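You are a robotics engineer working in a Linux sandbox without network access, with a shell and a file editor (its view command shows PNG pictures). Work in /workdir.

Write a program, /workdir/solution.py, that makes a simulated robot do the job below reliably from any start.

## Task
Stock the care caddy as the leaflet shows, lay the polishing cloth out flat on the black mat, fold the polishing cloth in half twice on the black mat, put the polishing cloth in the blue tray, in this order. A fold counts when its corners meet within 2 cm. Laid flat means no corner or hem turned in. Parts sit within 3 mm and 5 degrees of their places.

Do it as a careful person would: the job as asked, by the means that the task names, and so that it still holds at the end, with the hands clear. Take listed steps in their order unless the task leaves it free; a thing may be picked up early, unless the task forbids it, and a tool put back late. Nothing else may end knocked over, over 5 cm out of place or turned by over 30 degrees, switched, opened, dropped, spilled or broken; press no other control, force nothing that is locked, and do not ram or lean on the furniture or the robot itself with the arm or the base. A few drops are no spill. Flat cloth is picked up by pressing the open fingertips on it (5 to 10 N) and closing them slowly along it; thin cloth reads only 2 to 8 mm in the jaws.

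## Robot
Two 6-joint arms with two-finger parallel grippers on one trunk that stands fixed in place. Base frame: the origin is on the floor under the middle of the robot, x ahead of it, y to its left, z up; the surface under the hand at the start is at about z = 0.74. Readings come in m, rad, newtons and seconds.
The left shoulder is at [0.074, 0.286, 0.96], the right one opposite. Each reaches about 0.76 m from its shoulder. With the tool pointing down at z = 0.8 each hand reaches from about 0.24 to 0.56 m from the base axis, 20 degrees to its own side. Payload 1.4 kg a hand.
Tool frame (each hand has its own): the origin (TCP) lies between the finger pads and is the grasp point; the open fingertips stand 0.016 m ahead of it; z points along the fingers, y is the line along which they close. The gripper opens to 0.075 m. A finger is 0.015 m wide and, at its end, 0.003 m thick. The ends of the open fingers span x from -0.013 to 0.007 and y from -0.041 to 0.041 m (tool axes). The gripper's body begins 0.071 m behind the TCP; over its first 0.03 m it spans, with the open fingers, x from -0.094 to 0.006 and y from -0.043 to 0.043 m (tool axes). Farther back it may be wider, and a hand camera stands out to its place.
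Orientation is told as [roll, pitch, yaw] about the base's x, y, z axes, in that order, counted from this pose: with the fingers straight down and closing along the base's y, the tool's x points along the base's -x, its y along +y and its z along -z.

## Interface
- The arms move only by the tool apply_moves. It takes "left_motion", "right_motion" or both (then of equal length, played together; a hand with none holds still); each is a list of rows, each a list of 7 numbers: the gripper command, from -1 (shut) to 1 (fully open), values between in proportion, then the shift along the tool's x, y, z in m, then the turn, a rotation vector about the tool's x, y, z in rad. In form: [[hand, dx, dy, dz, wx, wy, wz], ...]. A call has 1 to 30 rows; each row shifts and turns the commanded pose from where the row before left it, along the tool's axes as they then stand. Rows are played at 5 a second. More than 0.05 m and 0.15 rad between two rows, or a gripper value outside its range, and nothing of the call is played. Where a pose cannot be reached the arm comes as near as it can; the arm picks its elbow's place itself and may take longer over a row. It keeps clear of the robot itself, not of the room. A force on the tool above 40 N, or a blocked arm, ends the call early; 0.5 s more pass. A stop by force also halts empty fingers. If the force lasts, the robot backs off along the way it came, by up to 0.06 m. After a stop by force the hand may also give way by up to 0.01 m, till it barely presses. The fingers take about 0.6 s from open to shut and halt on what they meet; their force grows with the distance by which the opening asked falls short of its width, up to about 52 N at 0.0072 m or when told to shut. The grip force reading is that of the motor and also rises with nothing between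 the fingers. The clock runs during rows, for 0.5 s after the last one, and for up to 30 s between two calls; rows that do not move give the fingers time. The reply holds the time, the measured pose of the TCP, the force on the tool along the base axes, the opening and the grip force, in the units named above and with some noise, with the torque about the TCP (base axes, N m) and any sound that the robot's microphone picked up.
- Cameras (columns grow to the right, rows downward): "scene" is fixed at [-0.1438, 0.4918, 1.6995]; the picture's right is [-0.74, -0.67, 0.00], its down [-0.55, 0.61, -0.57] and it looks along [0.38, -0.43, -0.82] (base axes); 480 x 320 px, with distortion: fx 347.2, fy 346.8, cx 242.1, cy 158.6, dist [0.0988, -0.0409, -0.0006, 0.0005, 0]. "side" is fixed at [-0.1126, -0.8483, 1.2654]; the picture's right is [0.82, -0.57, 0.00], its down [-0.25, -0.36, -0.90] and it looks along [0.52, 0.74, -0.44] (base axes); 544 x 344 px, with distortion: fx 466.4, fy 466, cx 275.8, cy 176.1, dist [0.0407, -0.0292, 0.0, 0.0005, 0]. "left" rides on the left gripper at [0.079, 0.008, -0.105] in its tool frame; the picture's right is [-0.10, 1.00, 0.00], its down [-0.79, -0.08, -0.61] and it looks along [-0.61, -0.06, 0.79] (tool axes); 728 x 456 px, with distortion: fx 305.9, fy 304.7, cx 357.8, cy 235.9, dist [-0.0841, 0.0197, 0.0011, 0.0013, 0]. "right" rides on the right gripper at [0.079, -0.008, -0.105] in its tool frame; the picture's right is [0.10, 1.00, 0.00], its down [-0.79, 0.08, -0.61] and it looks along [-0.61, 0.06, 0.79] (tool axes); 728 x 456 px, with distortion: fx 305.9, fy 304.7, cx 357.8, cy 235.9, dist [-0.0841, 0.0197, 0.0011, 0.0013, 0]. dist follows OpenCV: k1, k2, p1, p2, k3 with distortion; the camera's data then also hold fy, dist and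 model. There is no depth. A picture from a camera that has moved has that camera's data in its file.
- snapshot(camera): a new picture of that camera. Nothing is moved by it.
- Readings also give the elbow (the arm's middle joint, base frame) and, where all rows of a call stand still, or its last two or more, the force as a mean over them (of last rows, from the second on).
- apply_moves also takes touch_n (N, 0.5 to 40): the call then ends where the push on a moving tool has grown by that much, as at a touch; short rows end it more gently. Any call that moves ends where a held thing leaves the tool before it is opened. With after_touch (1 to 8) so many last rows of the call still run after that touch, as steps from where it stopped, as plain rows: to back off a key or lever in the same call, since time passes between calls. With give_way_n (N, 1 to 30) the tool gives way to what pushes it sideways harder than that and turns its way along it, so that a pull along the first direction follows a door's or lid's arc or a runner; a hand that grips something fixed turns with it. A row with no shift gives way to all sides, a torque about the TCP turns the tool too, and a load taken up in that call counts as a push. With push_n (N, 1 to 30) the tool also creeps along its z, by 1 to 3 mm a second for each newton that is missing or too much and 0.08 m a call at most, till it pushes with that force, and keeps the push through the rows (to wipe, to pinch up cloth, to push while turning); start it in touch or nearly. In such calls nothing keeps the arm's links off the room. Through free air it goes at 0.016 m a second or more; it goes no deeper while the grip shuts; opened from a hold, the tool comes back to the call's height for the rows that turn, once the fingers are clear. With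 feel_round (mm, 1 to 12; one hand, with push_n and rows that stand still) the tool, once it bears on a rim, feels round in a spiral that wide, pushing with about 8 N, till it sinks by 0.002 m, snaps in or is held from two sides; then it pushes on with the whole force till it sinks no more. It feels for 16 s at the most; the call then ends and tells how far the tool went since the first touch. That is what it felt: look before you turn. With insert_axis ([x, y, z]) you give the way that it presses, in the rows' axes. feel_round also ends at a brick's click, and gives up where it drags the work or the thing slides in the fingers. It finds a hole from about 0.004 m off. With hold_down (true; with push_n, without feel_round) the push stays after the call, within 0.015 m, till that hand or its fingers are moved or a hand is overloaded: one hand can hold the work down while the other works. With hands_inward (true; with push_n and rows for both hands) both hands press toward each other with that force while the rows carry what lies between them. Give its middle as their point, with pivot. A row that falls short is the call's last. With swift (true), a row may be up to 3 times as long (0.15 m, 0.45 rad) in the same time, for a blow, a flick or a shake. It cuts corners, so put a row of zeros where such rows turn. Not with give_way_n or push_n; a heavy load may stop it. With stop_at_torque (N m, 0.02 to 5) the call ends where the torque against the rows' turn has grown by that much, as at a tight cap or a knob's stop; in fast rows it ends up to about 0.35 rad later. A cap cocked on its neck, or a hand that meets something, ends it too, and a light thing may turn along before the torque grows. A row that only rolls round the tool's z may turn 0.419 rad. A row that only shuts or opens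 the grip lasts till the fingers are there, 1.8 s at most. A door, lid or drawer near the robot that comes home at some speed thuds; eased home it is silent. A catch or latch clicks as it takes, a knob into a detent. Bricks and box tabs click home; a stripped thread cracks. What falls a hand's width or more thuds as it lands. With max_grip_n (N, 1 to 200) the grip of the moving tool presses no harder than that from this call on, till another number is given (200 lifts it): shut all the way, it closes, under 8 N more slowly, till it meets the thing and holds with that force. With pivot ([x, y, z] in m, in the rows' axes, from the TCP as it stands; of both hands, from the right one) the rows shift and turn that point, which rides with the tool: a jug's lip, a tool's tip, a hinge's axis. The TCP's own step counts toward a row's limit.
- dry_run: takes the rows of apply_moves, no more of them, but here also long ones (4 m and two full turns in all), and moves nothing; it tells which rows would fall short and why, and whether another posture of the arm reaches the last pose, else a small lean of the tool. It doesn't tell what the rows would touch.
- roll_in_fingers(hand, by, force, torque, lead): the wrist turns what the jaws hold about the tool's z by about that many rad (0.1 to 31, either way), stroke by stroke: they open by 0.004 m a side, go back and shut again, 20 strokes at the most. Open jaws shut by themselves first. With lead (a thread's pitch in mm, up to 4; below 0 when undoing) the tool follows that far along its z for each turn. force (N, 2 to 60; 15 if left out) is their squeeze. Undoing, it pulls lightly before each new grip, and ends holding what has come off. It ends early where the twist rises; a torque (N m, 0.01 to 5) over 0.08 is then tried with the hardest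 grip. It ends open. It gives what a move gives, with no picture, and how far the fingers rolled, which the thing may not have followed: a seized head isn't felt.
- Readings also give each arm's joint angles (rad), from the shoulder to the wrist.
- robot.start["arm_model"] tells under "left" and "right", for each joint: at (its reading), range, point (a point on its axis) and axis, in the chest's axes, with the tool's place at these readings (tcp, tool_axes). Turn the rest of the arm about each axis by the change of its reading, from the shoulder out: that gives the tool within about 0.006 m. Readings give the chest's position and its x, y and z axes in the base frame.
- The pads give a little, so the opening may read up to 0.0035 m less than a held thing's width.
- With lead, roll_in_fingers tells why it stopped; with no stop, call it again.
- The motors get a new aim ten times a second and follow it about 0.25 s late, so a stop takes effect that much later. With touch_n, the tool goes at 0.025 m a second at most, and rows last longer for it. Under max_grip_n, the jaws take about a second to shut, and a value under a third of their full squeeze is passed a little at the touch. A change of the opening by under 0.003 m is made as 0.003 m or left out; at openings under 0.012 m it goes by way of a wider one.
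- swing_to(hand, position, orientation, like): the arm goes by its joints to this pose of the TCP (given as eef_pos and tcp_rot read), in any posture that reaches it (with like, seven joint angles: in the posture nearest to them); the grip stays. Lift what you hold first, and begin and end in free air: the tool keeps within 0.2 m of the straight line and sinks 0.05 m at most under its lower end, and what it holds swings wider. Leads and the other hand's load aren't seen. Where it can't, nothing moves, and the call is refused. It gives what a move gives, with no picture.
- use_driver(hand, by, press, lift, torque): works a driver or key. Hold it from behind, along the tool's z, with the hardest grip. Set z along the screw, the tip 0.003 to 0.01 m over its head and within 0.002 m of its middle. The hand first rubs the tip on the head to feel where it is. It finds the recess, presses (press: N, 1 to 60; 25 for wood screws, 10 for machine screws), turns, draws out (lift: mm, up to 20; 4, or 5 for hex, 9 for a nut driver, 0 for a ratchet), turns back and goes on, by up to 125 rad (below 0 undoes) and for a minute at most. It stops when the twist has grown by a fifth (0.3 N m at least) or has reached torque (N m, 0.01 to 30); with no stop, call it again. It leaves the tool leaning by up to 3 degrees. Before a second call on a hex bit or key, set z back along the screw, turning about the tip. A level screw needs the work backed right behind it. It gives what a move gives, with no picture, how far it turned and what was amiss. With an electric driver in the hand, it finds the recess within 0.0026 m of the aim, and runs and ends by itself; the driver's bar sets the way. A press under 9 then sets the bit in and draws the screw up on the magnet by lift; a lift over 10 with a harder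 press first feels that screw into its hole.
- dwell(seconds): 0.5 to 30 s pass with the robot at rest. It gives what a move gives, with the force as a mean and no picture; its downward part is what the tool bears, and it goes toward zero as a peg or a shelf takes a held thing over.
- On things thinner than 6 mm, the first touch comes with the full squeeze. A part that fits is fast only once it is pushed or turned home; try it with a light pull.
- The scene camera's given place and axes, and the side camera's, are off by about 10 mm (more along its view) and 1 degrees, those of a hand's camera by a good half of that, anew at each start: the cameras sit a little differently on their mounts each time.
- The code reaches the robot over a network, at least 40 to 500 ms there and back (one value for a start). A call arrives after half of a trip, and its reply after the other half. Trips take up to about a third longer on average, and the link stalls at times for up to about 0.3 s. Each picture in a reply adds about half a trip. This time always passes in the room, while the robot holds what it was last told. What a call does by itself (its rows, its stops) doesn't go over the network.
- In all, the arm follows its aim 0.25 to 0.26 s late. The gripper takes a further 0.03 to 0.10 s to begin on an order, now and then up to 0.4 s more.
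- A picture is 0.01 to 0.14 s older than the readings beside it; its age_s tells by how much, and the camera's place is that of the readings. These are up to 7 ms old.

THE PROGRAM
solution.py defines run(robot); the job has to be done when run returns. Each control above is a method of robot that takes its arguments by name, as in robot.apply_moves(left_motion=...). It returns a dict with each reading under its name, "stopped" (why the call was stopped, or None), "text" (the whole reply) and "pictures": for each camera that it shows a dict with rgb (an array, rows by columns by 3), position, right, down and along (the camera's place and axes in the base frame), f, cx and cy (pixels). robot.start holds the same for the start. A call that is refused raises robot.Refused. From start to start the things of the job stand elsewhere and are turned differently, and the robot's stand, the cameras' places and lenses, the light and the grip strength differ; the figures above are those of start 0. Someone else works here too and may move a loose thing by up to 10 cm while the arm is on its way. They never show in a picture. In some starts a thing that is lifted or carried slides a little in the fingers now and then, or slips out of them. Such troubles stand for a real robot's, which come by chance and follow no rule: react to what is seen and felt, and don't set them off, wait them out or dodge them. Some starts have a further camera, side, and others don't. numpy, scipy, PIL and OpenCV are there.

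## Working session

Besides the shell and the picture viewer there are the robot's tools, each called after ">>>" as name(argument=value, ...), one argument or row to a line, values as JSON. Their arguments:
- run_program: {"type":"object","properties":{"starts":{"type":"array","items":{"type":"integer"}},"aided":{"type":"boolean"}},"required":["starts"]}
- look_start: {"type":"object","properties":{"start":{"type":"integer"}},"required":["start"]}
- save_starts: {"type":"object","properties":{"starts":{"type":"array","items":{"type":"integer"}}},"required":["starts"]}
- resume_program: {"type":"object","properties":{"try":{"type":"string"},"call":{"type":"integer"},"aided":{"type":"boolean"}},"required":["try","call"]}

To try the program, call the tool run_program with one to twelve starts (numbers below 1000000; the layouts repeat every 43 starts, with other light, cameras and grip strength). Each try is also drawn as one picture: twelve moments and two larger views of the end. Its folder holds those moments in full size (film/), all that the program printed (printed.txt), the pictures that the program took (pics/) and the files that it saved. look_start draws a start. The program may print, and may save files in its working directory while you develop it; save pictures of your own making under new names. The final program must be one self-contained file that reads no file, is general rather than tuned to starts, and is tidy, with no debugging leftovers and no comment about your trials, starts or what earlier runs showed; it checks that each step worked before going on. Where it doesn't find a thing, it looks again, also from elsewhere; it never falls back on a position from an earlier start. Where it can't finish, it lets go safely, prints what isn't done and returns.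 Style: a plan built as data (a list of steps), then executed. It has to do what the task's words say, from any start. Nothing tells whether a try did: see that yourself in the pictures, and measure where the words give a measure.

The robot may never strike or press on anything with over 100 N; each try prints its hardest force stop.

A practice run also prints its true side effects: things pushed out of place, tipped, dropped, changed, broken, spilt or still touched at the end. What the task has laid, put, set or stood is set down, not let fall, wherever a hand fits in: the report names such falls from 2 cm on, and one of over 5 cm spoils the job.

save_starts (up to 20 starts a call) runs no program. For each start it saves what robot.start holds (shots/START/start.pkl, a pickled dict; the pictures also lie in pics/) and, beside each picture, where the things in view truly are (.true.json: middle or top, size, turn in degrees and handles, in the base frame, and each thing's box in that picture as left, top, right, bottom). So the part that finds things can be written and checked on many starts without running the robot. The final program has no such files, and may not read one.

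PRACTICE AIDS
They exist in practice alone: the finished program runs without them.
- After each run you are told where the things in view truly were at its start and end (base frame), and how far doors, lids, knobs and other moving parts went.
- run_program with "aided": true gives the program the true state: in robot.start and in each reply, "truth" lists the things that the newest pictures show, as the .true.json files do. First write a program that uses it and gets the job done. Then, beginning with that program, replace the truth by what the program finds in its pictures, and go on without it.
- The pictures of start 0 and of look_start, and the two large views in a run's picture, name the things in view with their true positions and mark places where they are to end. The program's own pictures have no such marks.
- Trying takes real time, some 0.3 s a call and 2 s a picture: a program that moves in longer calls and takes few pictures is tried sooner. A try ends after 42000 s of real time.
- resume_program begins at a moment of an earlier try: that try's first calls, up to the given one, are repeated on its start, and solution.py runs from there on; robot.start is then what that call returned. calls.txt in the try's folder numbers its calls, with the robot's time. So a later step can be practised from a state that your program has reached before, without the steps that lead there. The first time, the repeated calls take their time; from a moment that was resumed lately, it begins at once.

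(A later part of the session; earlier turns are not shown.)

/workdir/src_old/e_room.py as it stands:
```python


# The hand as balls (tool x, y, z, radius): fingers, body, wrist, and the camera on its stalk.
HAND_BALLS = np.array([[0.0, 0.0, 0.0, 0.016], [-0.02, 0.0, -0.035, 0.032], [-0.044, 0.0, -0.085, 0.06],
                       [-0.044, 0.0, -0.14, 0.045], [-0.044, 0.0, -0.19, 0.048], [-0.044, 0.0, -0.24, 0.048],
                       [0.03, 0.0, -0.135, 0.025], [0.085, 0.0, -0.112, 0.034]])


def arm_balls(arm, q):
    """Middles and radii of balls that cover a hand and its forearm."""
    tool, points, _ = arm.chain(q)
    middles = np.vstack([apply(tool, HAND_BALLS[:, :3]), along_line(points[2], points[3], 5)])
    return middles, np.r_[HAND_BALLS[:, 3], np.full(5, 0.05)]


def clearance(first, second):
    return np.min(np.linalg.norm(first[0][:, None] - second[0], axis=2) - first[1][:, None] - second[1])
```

```bash
cd /workdir && cat src/h_cloth_hands.py
```

```text
class Grasp:
    """A place to pinch the cloth, the way into the cloth from there, and the tip that it was measured from."""

    def __init__(self, point, inward, tip=None):
        self.point, self.inward, self.tip = np.array(point, float), inward, tip


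class ClothHands:
    """Pinching the cloth, hanging it and laying it down."""

    WIDTH, FORCE, DEPTH = 0.045, 7.0, 0.026
    RELEASE_Z = 0.001
    SHAKE = False

    def __init__(self, cell):
        self.cell, self.hands = cell, cell.hands
        self.middle = at_height(cell.mat.place, MAT_Z)

    def surface(self, point):
        return MAT_Z if np.all(np.abs(point[:2] - self.middle[:2]) < MAT_HALF + 0.01) else TABLE_Z

    def grasp(self, tip, aside=0.0):
        point = tip.point + self.DEPTH * tip.inward + aside
        return Grasp(at_height(point, self.surface(point)), tip.inward, tip.point)

    def holds(self, side):
        return 0.0005 < self.hands[side].width < 0.03

    def on_table(self, side, point, yaws):
        """For each yaw, the least lean (nan if there is none) at which both fingertips can stand on this point."""
        leans = np.radians([0, 8, 16, -8, 24, 32, -16, 40])
        poses = with_tips_at(point, tool_axes(np.asarray(yaws, float)[:, None], leans))
        fitting = (self.cell.room_at(side, poses, self.WIDTH + 0.01) > 0.002) & (
            self.cell.room_at(side, raised(poses, 0.025), self.WIDTH) > 0.002)
        return np.where(fitting.any(axis=1), leans[fitting.argmax(axis=1)], np.nan)

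    def options(self, side, grasp, ridge=None):
        """Ways to pinch, as (cost, yaw, lean); best with the ridge between the fingers along the given heading."""
        ridge = heading(grasp.inward) if ridge is None else ridge
        radial = self.cell.radial(side, grasp.point)
        yaws = radial + wrap(ridge - radial + np.radians(np.arange(0, 360, 15)))
        return sorted((0.5 * abs(wrap(yaw - ridge, math.pi)) + 0.8 * abs(lean) + 0.1 * abs(yaw - radial), yaw, lean)
                      for yaw, lean in zip(yaws, self.on_table(side, grasp.point, yaws)) if np.isfinite(lean))

    def track(self, side, stations, yaw, lean, turn):
        """Poses through stations (point, share of the turn done); the last stands on the table. None if out of reach."""
        poses = []
        for point, share in stations[:-1]:
            poses.append(self.cell.leaning(side, point, tool_axes(yaw + share * turn, lean * max(0.0, 1 - 2 * share))))
            if poses[-1] is None:
                return None
        end = stations[-1][0]
        last = self.on_table(side, end, [yaw + turn])[0]
        if np.isfinite(last):
            return poses + [with_tips_at(end, tool_axes(yaw + turn, last))]
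        last = self.cell.leaning(side, end + 0.008 * UP, tool_axes(yaw + turn), width=0.03)
        return None if last is None else poses + [last]

    def best_pair(self, tracks):
        """Of each hand's (cost, poses, ...) the cheapest two that keep clear of each other, or None."""
        pairs = sorted(((a[0] + b[0], a, b) for a in tracks["left"] for b in tracks["right"]), key=lambda p: p[0])
        balls = {}
        for cost, *pair in pairs:
            for side, track in zip(SIDES, pair):
                if id(track) not in balls:
                    balls[id(track)] = self.cell.balls(side, np.array(track[1]), self.WIDTH)
            (first, radii), (second, _) = (balls[id(track)] for track in pair)
            if all(between((a, radii), (b, radii)) > 0.008 for a, b in zip(first, second)):
                return cost, dict(zip(SIDES, pair))
        return None

    def footprint(self, views, centre, half, z=MAT_Z + 0.003):
        return Footprint(views, centre, half, z, [thing for name, thing in self.cell.room.things.items() if name in HOLES or name == "caddy"])

    def overview(self):
        goals = {side: self.cell.stance(side, [self.middle[0] - 0.08, self.middle[1] + hand.sign * 0.12, 0.99], -hand.sign * 0.52)
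                 for side, hand in self.hands.items()}
        self.cell.travel(goals, dict.fromkeys(SIDES, OPEN_WIDTH), rest=1)
        return self.footprint([self.cell.look(side) for side in SIDES], self.middle, 0.3)

    def pinch(self, grasps, poses):
        """Presses the open fingertips on the cloth, closes them and lifts a little. Returns the hands that hold it."""
        cell, poses = self.cell, dict(poses)
        cell.travel({side: raised(pose @ frame(np.eye(3), [0, 0, -0.045]), 0.02) for side, pose in poses.items()},
                    dict.fromkeys(poses, self.WIDTH), rest=1)
        for side, grasp in grasps.items():
            if grasp.tip is not None:
                tips = self.footprint([cell.look(side)], grasp.tip, 0.09, grasp.tip[2]).tips()
                offsets = [tip.point - grasp.tip for tip in tips if apart(tip.point, grasp.tip) < 0.025]
                poses[side] = shifted(poses[side], min(offsets, key=np.linalg.norm, default=0.0))
        cell.move({side: [raised(pose, 0.018), pose] for side, pose in poses.items()}, speed=0.12, rest=1)
        deeper = {side: np.clip((self.FORCE - self.hands[side].force[2]) / 450, -0.012, 0.012) for side in poses}
        grips = [grip_for(width) for width in np.linspace(self.WIDTH, 0.006, 5)] + [-1.0]
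        cell.rig.play({side: [(raised(self.hands[side].goal, -deeper[side]), grip) for grip in grips] for side in poses})
        cell.move({side: raised(pose @ frame(np.eye(3), [0, 0, -0.03]), 0.02) for side, pose in poses.items()}, speed=0.12)
        return [side for side in poses if self.holds(side)]

    def let_go(self, inwards):
        """Opens the fingers on the table, the inner one staying where it is, and lifts them."""
        paths = {}
        for side, inward in inwards.items():
            closing = self.cell.pose(side)[:3, 1] * [1, 1, 0]
            away = -self.WIDTH / 2 * (closing @ inward) * closing
            goal = self.hands[side].goal
            paths[side] = [(shifted(goal, share * away), grip_for(share * self.WIDTH)) for share in (0.25, 0.5, 0.75, 1, 1)]
        self.cell.rig.play(paths)
        self.cell.move({side: raised(self.cell.pose(side) @ frame(np.eye(3), [0, 0, -0.04]), 0.02) for side in inwards})

    def stretch(self):
        """Draws the hands apart till the cloth is taut between them; returns their distance."""
        def spread():
            return apart(self.cell.tips("left"), self.cell.tips("right"))

        asked = spread()
        while asked < 0.44 and all(self.holds(side) for side in SIDES):
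            stopped = self.cell.shift({side: [0, hand.sign * 0.015, 0] for side, hand in self.hands.items()}, speed=0.1)
            asked += 0.03
            pull = (self.hands["right"].force[1] - self.hands["left"].force[1]) / 2
            if stopped or (asked - spread() > 0.015 and pull > 2.3) or asked - spread() > 0.035:
                return spread() - 0.004 - 0.002 * max(pull - 2, 0)
        return spread()

    @staticmethod
    def descent(start, end, hang, bulge=0.8):
        """Points from which a hanging cloth is drawn out on the table as it comes down."""
        return [at_height(start + (end - start) * (bulge * math.sqrt(1 - left ** 2) + (1 - bulge) * (1 - left)), end[2] + left * hang)
                for left in (1.0, 0.92, 0.75, 0.5, 0.25, 0.08, 0.0)]

    def laying(self, width, way):
        """The way of the middle between the hands as they lay down a cloth held this wide."""
        hang = 0.5 * width + 0.03 if width > 0.27 else max(width + 0.035, 0.21)
        slack = np.maximum(MAT_HALF - [hang / 2 + 0.025, width / 2 + 0.05], 0.0)
        centre = np.r_[np.clip([0.37, 0.02], self.middle[:2] - slack, self.middle[:2] + slack), MAT_Z + self.RELEASE_Z]
        end = centre + [way * (hang / 2 - 0.01), 0, 0]
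        start = at_height([np.clip(end[0] - way * (hang + 0.05), 0.22, self.middle[0] + 0.17), end[1]], 0)
        return self.descent(start, end, hang + 0.005)

    def plan_spread(self, first, second, bulk, width):
        """The cheapest way to take the cloth by two places, turn it square to the robot and lay it, or None."""
        plans = []
        for pair in ((first, second), (second, first)):
            grasps, edge = dict(zip(SIDES, pair)), pair[0].point - pair[1].point
            swing = wrap(math.pi / 2 - heading(edge))
            if abs(swing) > 2.1:
                continue
            options = {side: self.options(side, grasp)[:9] for side, grasp in grasps.items()}
            lean_of_bulk = np.cross(unit(edge), bulk - pair[1].point)[2]
            for way in (1, -1):
                laying = self.laying(width, way)
                low, top = (pair[0].point + pair[1].point) / 2, at_height(laying[0], 1.04)
                tracks = {}
                for side, grasp in grasps.items():
                    sign = self.hands[side].sign
                    stations = [(at_height(low + share * (top - low), low[2] + share ** 0.6 * (top[2] - low[2]))
                                 + sign * (0.5 - 0.04 * share) * rot(share * swing * UP) @ edge, share)
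                                for share in (0.15, 0.4, 0.7, 1.0)]
                    stations += [(point + [0, sign * width / 2, 0], 1.0) for point in laying]
                    askew = wrap(heading(grasp.inward) - heading(-sign * edge))
                    turn = swing + np.clip(askew, -1.0, 1.0) - askew
                    tracks[side] = []
                    for cost, yaw, lean in options[side]:
                        poses = self.track(side, stations, yaw, lean, turn)
                        if poses:
                            cost += 0.8 * math.acos(min(1.0, -poses[-1][2, 2])) + 3 * abs(poses[-1][2, 1])
                            tracks[side].append((cost, [with_tips_at(grasp.point, tool_axes(yaw, lean))] + poses, yaw + turn, turn))
                best = self.best_pair(tracks)
                if best:
                    cost = best[0] + 0.3 * abs(swing) + np.clip(-way * lean_of_bulk * 60, 0, 3)
                    plans.append((cost, grasps, best[1], way))
        return min(plans, key=lambda plan: plan[0], default=None)

    def take(self, grasps, poses):
        """Pinches with each hand, once more with any that missed; true if all hold."""
        missed = list(grasps)
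        for extra in (0.0, 0.012):
            held = self.pinch({side: grasps[side] for side in missed},
                              {side: shifted(poses[side], extra * grasps[side].inward) for side in missed})
            missed = [side for side in missed if side not in held]
            if not missed:
                return True
        self.put_down()
        return False

    def put_down(self):
        """Lowers whatever the hands hold to the table below them, and opens them."""
        holding = [side for side in SIDES if self.hands[side].grip < -0.9 and self.holds(side)]
        if holding:
            self.cell.move({side: raised(self.cell.pose(side), MAT_Z + 0.012 - self.cell.tips(side)[2]) for side in holding})
            self.let_go(dict.fromkeys(holding, np.zeros(3)))

    def spread(self, plan):
        """Hangs the cloth taut between both hands and lays it down; returns the taut width, or None if it was lost."""
        _, grasps, tracks, way = plan
        if not self.take(grasps, {side: track[1][0] for side, track in tracks.items()}):
            return None
        self.cell.move({side: track[1][1:5] for side, track in tracks.items()})
        width = self.stretch()
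        held = all(self.holds(side) for side in SIDES)
        laying = self.laying(width, way)
        poses = {side: self.track(side, [(point + [0, hand.sign * width / 2, 0], 1.0) for point in laying], tracks[side][2], 0, 0)
                 for side, hand in self.hands.items()}
        if None in poses.values():
            poses = {side: track[1][5:] for side, track in tracks.items()}
        if self.SHAKE:
            self.shake()
        self.cell.move(poses, speed=0.16)
        self.let_go({side: rot(tracks[side][3] * UP) @ grasp.inward for side, grasp in grasps.items()})
        return width if held else None

    def shake(self):
        closer = {side: shifted(hand.goal, [0, -hand.sign * 0.012, 0]) for side, hand in self.hands.items()}
        self.cell.rig.play({side: [(shifted(goal, [x, 0, 0]), -1.0) for x in (0, -0.05, -0.05, 0.02, 0.02, -0.05, -0.05, 0, 0, 0, 0)]
                            for side, goal in closer.items()}, swift=True)

    def plan_drape(self, grasp, hang):
        """The cheapest way to hang the cloth from one place and draw it out across the mat, or None."""
        plans = []
        for side in SIDES:
            other = other_side(side)
            parked = self.cell.balls(other, self.cell.home(other), 0.0)
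            options = self.options(side, grasp)[:5]
            for direction in np.radians([-90, -110, -130, -70, 90, 110, 130, 70]):
                along, turn = level(direction), wrap(direction + math.pi - heading(grasp.inward))
                end = self.middle + 0.008 * UP + 0.45 * hang * along + [np.clip(0.40 - self.middle[0], -0.05, 0.05), 0, 0]
                descent = self.descent(end - 1.3 * hang * along, end, hang, 0.3)
                tail = np.array([at_height(point, MAT_Z + 0.01) for point in descent[:3]])
                snags = sum(thing.distance(tail).min() < 0.02 for thing in self.cell.room.things.values())
                stations = [(at_height(grasp.point + share * (descent[0] - grasp.point), grasp.point[2] + share ** 0.5 * hang), share)
                            for share in (0.1, 0.35, 0.65)] + [(point, 1.0) for point in descent]
                for cost, yaw, lean in options:
                    for part in (1.0, 0.5):
                        poses = self.track(side, stations, yaw, lean, part * turn)
                        if poses and between(self.cell.balls(side, np.array(poses), 0.0), parked) > 0.01:
                            cost += math.acos(min(1.0, -poses[-1][2, 2])) + (1.1 - part) * abs(turn) + snags + abs(along[0]) / 2
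                            plans.append((cost, side, grasp, [with_tips_at(grasp.point, tool_axes(yaw, lean))] + poses, -along))
                            break
        return min(plans, key=lambda plan: plan[0], default=None)

    def drape(self, plan):
        _, side, grasp, poses, inward = plan
        other = other_side(side)
        self.cell.travel({other: self.cell.home(other)}, {other: 0.0})
        if not self.take({side: grasp}, {side: poses[0]}):
            return False
        self.cell.move({side: poses[1:]})
        held = self.holds(side)
        self.let_go({side: inward})
        return held
```

```bash
cd /workdir && cat src/f_cell.py src/e_room.py
```

```text
class Cell:
    """The robot in true coordinates: moves, pictures and the lie of the table."""

    def __init__(self, robot):
        self.rig = Rig(robot)
        self.hands = self.rig.hands
        self.calibration = Calibration(self.rig)
        self.arms = self.calibration.arms
        self.room = Room()
        self.mat = None

    def pose(self, side):
        return self.arms[side].now()

    def tips(self, side):
        return tips_of(self.pose(side))

    def radial(self, side, point):
        return heading(np.asarray(point[:2]) - self.hands[side].arm.base[:2])

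    def balls(self, side, poses, width):
        arm = self.hands[side].arm
        return arm_balls(arm, arm.solve(poses), width)

    def room_at(self, side, poses, width, skip=()):
        """How much room the arm has at a pose, or at each of several; -1 where it cannot get there."""
        arm = self.hands[side].arm
        q = arm.solve(poses)
        return np.where(self.arms[side].allows(q), self.room.clearance(arm_balls(arm, q, width), skip), -1.0)

    def leaning(self, side, point, axes, least=0.0, width=0.0):
        """The pose with the fingertips at this point that leans out from these axes no more than it must."""
        leans = least + np.radians(np.arange(0, 86, 5))
        poses = with_tips_at(point, rot(np.outer(leans, level(self.radial(side, point) - math.pi / 2))) @ axes)
        fitting = np.flatnonzero(self.room_at(side, poses, width) > 0.004)
        return poses[fitting[0]] if len(fitting) else None

    def stance(self, side, point, yaw=None, least=0.0):
        yaw = self.radial(side, point) if yaw is None else yaw
        pose = self.leaning(side, np.array(point, float), tool_axes(yaw), least)
        if pose is None:
            raise Trouble(f"the {side} hand cannot reach {np.round(point, 2)}")
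        return pose

    def home(self, side):
        middle = 0.0 if self.mat is None else self.mat.place[1]
        return self.stance(side, [0.27, middle + self.hands[side].sign * 0.42, 0.98])

    def move(self, goals, grips=None, **options):
        """Moves the hands to true poses, or through lists of them. Returns why it stopped early, or None."""
        readings = {side: [self.arms[side].reading_for(pose) for pose in (goal if isinstance(goal, list) else [goal])]
                    for side, goal in goals.items()}
        return self.rig.go(readings, grips, **options)

    def shift(self, shifts, grips=None, **options):
        return self.rig.go({side: shifted(self.hands[side].goal, by) for side, by in shifts.items()}, grips, **options)

    def set_grips(self, grips, rows=1):
        paths = {}
        for side, grip in grips.items():
            hand = self.hands[side]
            paths[side] = [(hand.goal, g) for g in np.linspace(hand.grip, grip, rows + 1)[1:]]
        return self.rig.play(paths)

    def sweep(self, side, poses, width):
        """The arm's balls all along its way, by its joints, through these poses."""
        arm = self.hands[side].arm
        q = arm.solve(np.array(poses))
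        return arm_balls(arm, np.vstack([np.linspace(a, b, 12) for a, b in zip(q, q[1:])]), width)

    def way(self, side, start, goal, width):
        """The shortest of a few ways between two poses that keeps clear of the room."""
        ways = [[goal]]
        for height in (0.86, 0.92, 0.98):
            up, over = [self.leaning(side, at_height(tips_of(pose), max(height, tips_of(pose)[2])), pose[:3, :3], width=width)
                        for pose in (start, goal)]
            ways += [[pose for pose in via if pose is not None] + [goal] for via in ([up], [over], [up, over])]
        ways.append(ways[-1][:1] + [self.home(side)] + ways[-1][1:])
        rooms = []
        for way in ways:
            room = self.room.clearance(self.sweep(side, [start] + way, width))
            if room.min() > min(0.02, room[0], room[-1]) - 0.002:
                return way
            rooms.append(room.min())
        return ways[int(np.argmax(rooms))]

    def schedule(self, goals, widths):
        """Stages, each a way for one hand or both, that take the hands to their goals clear of each other."""
        orders = [[goals]] + [[{side: goals[side]} for side in order] for order in (list(goals), list(goals)[::-1])]
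        for side in SIDES:
            orders.append([{side: self.home(side)}] + [{s: goals[s]} for s in (other_side(side), side) if s in goals])
        tried = []
        for order in orders:
            now, stages, room = {side: self.pose(side) for side in SIDES}, [], []
            for stage in order:
                ways = {side: self.way(side, now[side], goal, widths[side]) for side, goal in stage.items()}
                legs = max(len(way) for way in ways.values())
                ends = {**now, **stage}
                sweeps = [self.sweep(side, ([now[side]] + ways.get(side, []) + [ends[side]] * legs)[:legs + 1], widths[side])
                          for side in SIDES]
                room += [between(*[(middles[i], radii) for middles, radii in sweeps]) for i in range(12 * legs)]
                now = ends
                stages.append(ways)
            if min(room) > min(0.015, room[0], room[-1]) - 0.002:
                return stages
            tried.append((min(room), stages))
        return max(tried, key=lambda t: t[0])[1]

    def travel(self, goals, widths=None, speed=0.25, rest=0):
        """Takes the hands through free air to these poses, with their fingers at these widths."""
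        grips = {side: grip_for(width) for side, width in (widths or {}).items()}
        for _ in range(3):
            spans = {side: max(hand.width, (widths or {}).get(side, 0.0)) for side, hand in self.hands.items()}
            for stage in self.schedule(goals, spans):
                if self.move(stage, grips, speed=speed, rest=rest, by_joints=True):
                    break
            if all(np.dot(gap(self.pose(side), goal), (1, 0.2)) < 0.03 for side, goal in goals.items()):
                return
        raise Trouble("a hand could not get to where it was sent")

    def look(self, side):
        view = self.arms[side].adopt(View(self.rig.picture(side)))
        other = other_side(side)
        view.hide_balls(*self.balls(other, self.pose(other), self.hands[other].width))
        return view

    def find_mat(self, view, centre, window):
        turns = np.radians(np.arange(-15, 16, 3))
        return match_rectangle(view, view.cached(greenness), MAT_HALF, MAT_Z, centre, window, turns, 0.12, 0.016)

    def survey(self):
        """Finds the mat, and learns both arms' errors from views of it."""
        views = [self.arms[side].adopt(View(self.rig.robot.start["pictures"][side])) for side in SIDES]
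        self.mat = Mat(max((self.find_mat(view, (0.42, 0.0), 0.25) for view in views), key=lambda m: m[0])[1])
        middle = self.mat.place
        for back, out, z, lean, turn in [(0.10, 0.20, 0.95, 0, -45), (0.12, 0.13, 1.06, 15, -10),
                                         (0.16, 0.14, 0.93, 0, 30), (-0.02, 0.20, 0.95, 0, -55)]:
            goals = {}
            for side, hand in self.hands.items():
                point = [max(middle[0] - back, 0.27), middle[1] + hand.sign * out, z - 0.016]
                yaw = self.radial(side, point) + hand.sign * math.radians(turn)
                goals[side] = self.stance(side, point, yaw, math.radians(lean))
            self.travel(goals, rest=1)
            views += [self.look(side) for side in SIDES]
        for view in views:
            score, place = self.find_mat(view, middle[:2], 0.06)
            seen = score > 0.9 and sight(view, self.mat, place, (25, 14, 8, 4, 3), [0.02] * 3 + [0.05] * 3)
            if seen and seen[2] > 0.5:
                self.calibration.note(view, self.mat, *seen[:2], place)
        self.calibration.refit()
        self.calibration.sightings.clear()
        for view in views:
            self.arms[view.side].settle(view)
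            seen = sight(view, self.mat, self.mat.place, (12, 6, 3), [0.01] * 3 + [0.02] * 3)
            if seen and seen[2] > 0.5:
                self.calibration.note(view, self.mat, *seen[:2], self.mat.place)
        self.calibration.refit()
        for view in views:
            self.arms[view.side].settle(view)
        return views


# Balls (x, y, z, radius; tool axes) that cover a finger from its inner face outward, and the rest of the hand.
FINGER_BALLS = np.array([[x, y, z, radius] for xs, y, z, radius in [
    ((0.004, -0.002), 0.0, 0.013, 0.003), ((0.003, -0.005, -0.012), 0.001, 0.0, 0.004),
    ((0.002, -0.010, -0.022), 0.003, -0.013, 0.005), ((-0.001, -0.017, -0.033), 0.008, -0.03, 0.008),
    ((-0.004, -0.026, -0.046), 0.012, -0.052, 0.012)] for x in xs])
HAND_BALLS = np.array([[x, y, -0.083, 0.021] for x in (-0.012, -0.044, -0.076) for y in (-0.03, 0.0, 0.03)] + [
    [-0.044, 0.0, -0.11, 0.042], [-0.044, 0.0, -0.166, 0.045], [-0.044, 0.0, -0.216, 0.05],
    [0.03, 0.0, -0.135, 0.022], [0.085, 0.0, -0.115, 0.026]])
FINGER_BALL_COUNT = 2 * len(FINGER_BALLS)
ARMS_MARGIN = 0.018


def arm_balls(arm, q, width):
    """Middles and radii of balls that cover a hand and its forearm, at one set of joint angles or several."""
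    fingers = [FINGER_BALLS * [1, sign, 1, 1] + [0, sign * width / 2, 0, 0] for sign in (-1, 1)]
    balls = np.vstack(fingers + [HAND_BALLS])
    tool, points, _ = arm.chain(q)
    elbow, wrist = points[..., 2:3, :], points[..., 3:4, :]
    forearm = elbow + np.linspace(0, 1, 5)[:, None] * (wrist - elbow)
    return np.concatenate([apply(tool, balls[:, :3]), forearm], -2), np.r_[balls[:, 3], 0.06, 0.042, 0.042, 0.042, 0.04]


def between(first, second):
    """The least room between the balls of two arms."""
    distances = np.linalg.norm(first[0][..., :, None, :] - second[0][..., None, :, :], axis=-1)
    return np.min(distances - first[1][:, None] - second[1]) - ARMS_MARGIN


def beyond(offsets):
    """Distance from a solid, given how far a point lies outside each of its faces."""
    return np.linalg.norm(np.maximum(offsets, 0), axis=-1) + np.minimum(offsets.max(axis=-1), 0)


class Block:
    def __init__(self, pose, half):
        self.pose, self.half = pose, np.array(half, float)

    def distance(self, points):
        return beyond(np.abs(apply(inverse(self.pose), points)) - self.half)

    def corners(self):
        return apply(self.pose, self.half * [[x, y, z] for x in (-1, 1) for y in (-1, 1) for z in (-1, 1)])


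class Post:
    """An upright cylinder."""

    def __init__(self, top, radius):
        self.top, self.radius = np.array(top, float), radius

    def distance(self, points):
        off = points - self.top
        return beyond(np.stack([np.hypot(off[..., 0], off[..., 1]) - self.radius, off[..., 2]], -1))

    def corners(self):
        return np.vstack([at_height(self.top, z) + self.radius * circle(10) for z in (TABLE_Z, self.top[2])])


class Room:
    """What the arms must keep clear of."""

    def __init__(self):
        self.things = {"robot": Block(frame(np.eye(3), [-0.037, 0.0, 0.66]), (0.2, 0.425, 0.2))}

    def clearance(self, balls, skip=()):
        middles, radii = balls
        least = middles[..., 2] - radii - MAT_Z
        least[..., :FINGER_BALL_COUNT] += 0.025
        for name, thing in self.things.items():
            if name not in skip:
                least = np.minimum(least, thing.distance(middles) - radii)
        return least.min(axis=-1)
```

```bash
cd /workdir && cat dev/x_cloth4.py dev/x_common.py dev/hooks.py dev/mk.sh
```

```text
def label(f):
    k = corners(); tips = f.tips()
    for t in tips:
        d = np.linalg.norm((k - t.point)[:, :2], axis=1); t.id = int(np.argmin(d)) if d.min() < 0.017 else None; t.alone = np.sort(d)[1] > 0.025
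        say('   tip', t.point[:2], 'ang %.0f blunt %.0f' % (np.degrees(t.angle), np.degrees(t.blunt)), np.array(t.arms), t.id, d.min().round(3), t.alone)
    return tips
def square(f):
    box = cv2.minAreaRect((f.outline[:, :2]*1000).astype(np.float32)); w, h = np.array(box[1])/1000
    pts = np.c_[cv2.boxPoints(box)/1000, np.full(4, f.z)]
    near = np.array([f.outline[np.argmin(np.linalg.norm(f.outline-p, axis=1))] for p in pts])
    miss = np.linalg.norm(near-pts, axis=1)
    say('   box %.3f %.3f fill %.3f' % (w, h, f.area/w/h), miss)
    return w, h, f.area/w/h, miss, near
def along_outline(f, tip, way, d):
    i = np.argmin(np.linalg.norm(f.outline-tip.point, axis=1)); n = len(f.outline)
    p = f.outline[(i+way*d) % n]; t = unit(f.outline[(i+way*d+8) % n] - f.outline[(i+way*d-8) % n])
    return p, np.cross(UP, t)
def flatten(c, h):
    m = c.mat.place; k = corners(); mid = np.array(TR()['centre'])
    c.travel({'left': c.stance('left', [mid[0]-0.10, mid[1], 0.92]), 'right': c.home('right')}, {s: 0.0 for s in SIDES}); tag('heap')
    f = h.footprint([c.look('left')], mid, 0.2, TABLE_Z + 0.008); tag('pre')
    for t in sorted(label(f), key=lambda t: apart(t.point, m)):
        plan = h.plan_drape(h.grasp(t), 0.38)
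        if plan: break
    say('drape', plan[0], plan[1], plan[4]); h.drape(plan)
    for it in range(8):
        f = h.overview(); tips = label(f); w, hh, fill, miss, near = square(f)
        if min(w, hh) > 0.21 and fill > 0.91 and miss.max() < 0.016 and abs(w-hh) < 0.016: say('FLAT', it); return f, near
        if it == 7: return None, None
        pairs = []
        for i, a in enumerate(tips):
            for b in tips[:i]:
                d = apart(a.point, b.point); n = (a.id is not None) + (b.id is not None)
                good = sum(1 - min(1, abs(t.angle-1.57)/0.7) for t in (a, b))*0.2
                adj = n == 2 and (a.id-b.id) % 2 == 1 and a.alone and b.alone
                if d > 0.13: pairs.append((n*0.5 + 2*adj + 0.5*(n == 2 and a.alone and b.alone) - 0.6*((not a.alone) + (not b.alone)) + 2*d + good, a, b, adj, n))
        plan = None
        for score, a, b, adj, n in sorted(pairs, key=lambda p: -p[0])[:4]:
            if n == 0: continue
            ga, gb = h.grasp(a), h.grasp(b); d = apart(a.point, b.point)
            if n == 2 and not adj and (a.id-b.id) % 2 == 0:
                if a.angle > b.angle: a, b, ga = b, a, gb
                p, inw = along_outline(f, b, 1 if b.arms[1] > b.arms[0] else -1, 50); gb = Grasp(at_height(p + 0.015*inw, MAT_Z), b.inward, b.point)
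            plan = h.plan_spread(ga, gb, f.middle, d-0.06 if adj else max(d-0.03, 0.2)); say('  pair', a.id, b.id, adj, round(score, 2), plan and (round(plan[0], 2), plan[3], [np.degrees(t[2:]).round() for t in plan[2].values()]))
            if plan: break
        if plan: h.spread(plan); continue
        for t in sorted(tips, key=lambda t: (t.id is None) + (not t.alone) + 0.1*t.angle):
            plan = h.plan_drape(h.grasp(t), 0.36)
            if plan: break
        say('  drape', t.id, plan[0], plan[1], plan[4]); h.drape(plan)
def arc(a, b, height):
    return [(at_height(a + s*(b-a), b[2] + up*height), s) for s, up in ((0.1, 0.3), (0.3, 0.8), (0.5, 1.0), (0.7, 0.8), (0.88, 0.35), (0.98, 0.1), (1.0, 0.0))]
def fold1(c, h, f, near, kind):
    order = near[np.argsort(near[:, 0])]; src, dst = order[2:], order[:2]
    src, dst = [dict(zip(SIDES, p[np.argsort(-p[:, 1])])) for p in (src, dst)]
    L = np.mean([apart(src[s], dst[s]) for s in SIDES]); tracks = {}; grasps = {}; inw = {}
    for s, o in zip(SIDES, SIDES[::-1]):
        u = unit(dst[s]-src[s]); e = unit(src[o]-src[s]); du, de = (0.004, 0.02) if kind == 'B' else (0.018, 0.018)
        g = grasps[s] = Grasp(at_height(src[s] + du*u + de*e, MAT_Z), unit(u+e), src[s]); inw[s] = unit(e-u)
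        end = at_height(dst[s] - du*u + de*unit(dst[o]-dst[s]), MAT_Z+0.005)
        if kind == 'D': end = end - 0.015*u
        turn = wrap(heading(inw[s]) - heading(g.inward)) if kind == 'A' else 0
        tracks[s] = []
        for cost, yaw, lean in h.options(s, g, heading(e) if kind == 'B' else None):
            poses = h.track(s, arc(g.point, end, 0.42*L), yaw, lean, turn)
            if poses: tracks[s].append((cost + (2*abs(wrap(yaw-heading(e), math.pi)) if kind == 'B' else 0), [with_tips_at(g.point, tool_axes(yaw, lean))] + poses, yaw, lean))
    best = h.best_pair(tracks); say('fold1', kind, best and [np.degrees(t[2:]).round() for t in best[1].values()])
    h.take(grasps, {s: t[1][0] for s, t in best[1].items()})
    c.move({s: t[1][1:] for s, t in best[1].items()}, speed=0.13); report(c, 'folded'); tag('held'); c.look('left'); c.look('right')
    h.let_go(inw)
def fold2(c, h, f, kind):
    w, hh, fill, miss, near = square(f)
    order = near[np.argsort(near[:, 1])]; R, Lf = order[:2].mean(0), order[2:].mean(0); plans = []
    for a, b in ((R, Lf), (Lf, R)):
        u = unit(b-a); g = Grasp(at_height(a + 0.006*u, MAT_Z), u); end = at_height(b - 0.006*u, MAT_Z+0.008)
        for s in SIDES:
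            for cost, yaw, lean in h.options(s, g, heading(u)+math.pi/2)[:3]:
                poses = h.track(s, arc(g.point, end, 0.42*apart(a, b)), yaw, lean, 0)
                if poses: plans.append((cost, s, g, [with_tips_at(g.point, tool_axes(yaw, lean))] + poses, u))
    cost, s, g, poses, u = min(plans, key=lambda p: p[0]); o = SIDES[1-SIDES.index(s)]; say('fold2', s, u, cost)
    c.travel({o: c.home(o)}); h.take({s: g}, {s: poses[0]}); c.move({s: poses[1:]}, speed=0.13); report(c, 'folded'); tag('held'); c.look(s); h.let_go({s: -u})
def run(robot):
    robot = Spy(robot); c = Cell(robot); tag('survey')
    c.survey(); say('mat', c.mat.place, TR('black mat')['top']); true_room(c)
    n = int(os.getcwd().split('start')[-1]); h = ClothHands(c)
    h.SHAKE = n % 2 == 1; h.RELEASE_Z = (0.001, 0.009)[n//2 % 2]; h.WIDTH, h.DEPTH = [(0.045, 0.026), (0.035, 0.02), (0.05, 0.018)][n % 3]
    say('variant', h.SHAKE, h.RELEASE_Z, h.WIDTH, h.DEPTH)
    try:
        f, near = flatten(c, h)
        if f:
            fold1(c, h, f, near, 'ABD'[n//4 % 3]); f = h.overview(); fold2(c, h, f, 'B'); h.overview()
    except Exception: say(traceback.format_exc())

def corners(): return np.array(TR()['own_corners'])
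def report(c, t):
    k = corners(); say(t, 'L', c.tips('left'), c.hands['left'].width, 'R', c.tips('right'), c.hands['right'].width, 'K', str(k.tolist()).replace(' ', ''), TR()['lies_open'])
def true_room(c):
    m = c.mat.place
    c.room.things['leaflet'] = Block(frame(rot([0, 0.32, 0]), [m[0]+0.29, m[1]-0.17, 0.855]), (0.05, 0.31, 0.16))
    c.room.things['caddy'] = Block(frame(np.eye(3), [m[0]+0.07, m[1]-0.325, 0.753]), (*CADDY_HALF, 0.013))
    t = TR('blue tray')
    if t: c.room.things['tray'] = Block(frame(rot([0, 0, math.radians(t['yaw'])]), t['centre']), (0.103, 0.103, 0.01))
    for n in HOLES:
        t = TR(n)
        if t: c.room.things[n] = Post(at_height(t['centre'], t['foot_top_z'][1]), t['size'][0]/2)
def spy(cls, name, text=None):
    f = getattr(cls, name)
    def g(self, *a, **k):
        r = f(self, *a, **k); report(self.cell, name + ' -> ' + str(r)[:40]); return r
    setattr(cls, name, g)
for _n in ('pinch', 'stretch', 'shake', 'let_go'): spy(ClothHands, _n)
_ov = ClothHands.overview
def _overview(self):
    tag('over'); f = _ov(self); tag('pre'); report(self.cell, 'OVER area %.4f' % f.area); return f
ClothHands.overview = _overview

# ---------------- development hooks ----------------
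import pickle, time, os, sys, traceback
np.set_printoptions(precision=3, suppress=True, linewidth=200)
_LOG = open('log.txt', 'w')
_STATE = dict(calls=0, truth={}, t0=time.time(), shots=0, t=0)
def say(*a):
    print(f"[{_STATE['calls']} t{_STATE['t']} r{time.time()-_STATE['t0']:.0f}]", *a, file=_LOG, flush=True)
def TR(name='polishing cloth'):
    return _STATE['truth'].get(name)
class Spy:
    def __init__(self, robot):
        self._r = robot; self.start = robot.start; self.Refused = robot.Refused
        _STATE['truth'].update({t['name']: t for t in robot.start.get('truth', [])})
    def __getattr__(self, name):
        f = getattr(self._r, name)
        def call(**kw):
            r = f(**kw); _STATE['calls'] += 1; _STATE['t'] = r.get('t', _STATE['t'])
            _STATE['truth'].update({t['name']: t for t in r.get('truth', [])})
            odd = {k: v for k, v in r.items() if k not in ('text', 'truth', 'pictures', 't', 'taken') and not k.startswith(('left_', 'right_', 'chest')) and 'joints allow' not in k and v is not None}
            if odd: say('   note', name, {k: v for k, v in kw.items() if 'motion' not in k}, str(odd)[:330])
            return r
        return call
    def __getstate__(self): return dict(start=self.start)
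    def __setstate__(self, d): self.__dict__.update(d); self._r = None
_look = Cell.look
def _spy_look(self, side, *a, **k):
    v = _look(self, side, *a, **k); _STATE['shots'] += 1
    os.makedirs('views', exist_ok=True)
    v.name = f"{_STATE['calls']:03d}_{side}"
    d = {k: x for k, x in v.__dict__.items() if k not in ('images', 'hidden', 'rgb')}
    d['png'] = cv2.imencode('.png', v.rgb)[1]; d['hid'] = np.packbits(v.hidden); d['truth'] = dict(_STATE['truth']); d['tag'] = _STATE.get('tag')
    d['tools'] = {s: self.pose(s) for s in SIDES}; d['widths'] = {s: self.hands[s].width for s in SIDES}; d['mat'] = None if self.mat is None else self.mat.place
    pickle.dump(d, open(f'views/{v.name}.pkl', 'wb'))
    return v
Cell.look = _spy_look
def tag(t): _STATE['tag'] = t
#!/bin/bash
cd /workdir; cat src/*.py "$@" > solution.py; python3 -m py_compile solution.py && wc -l solution.py; date
```

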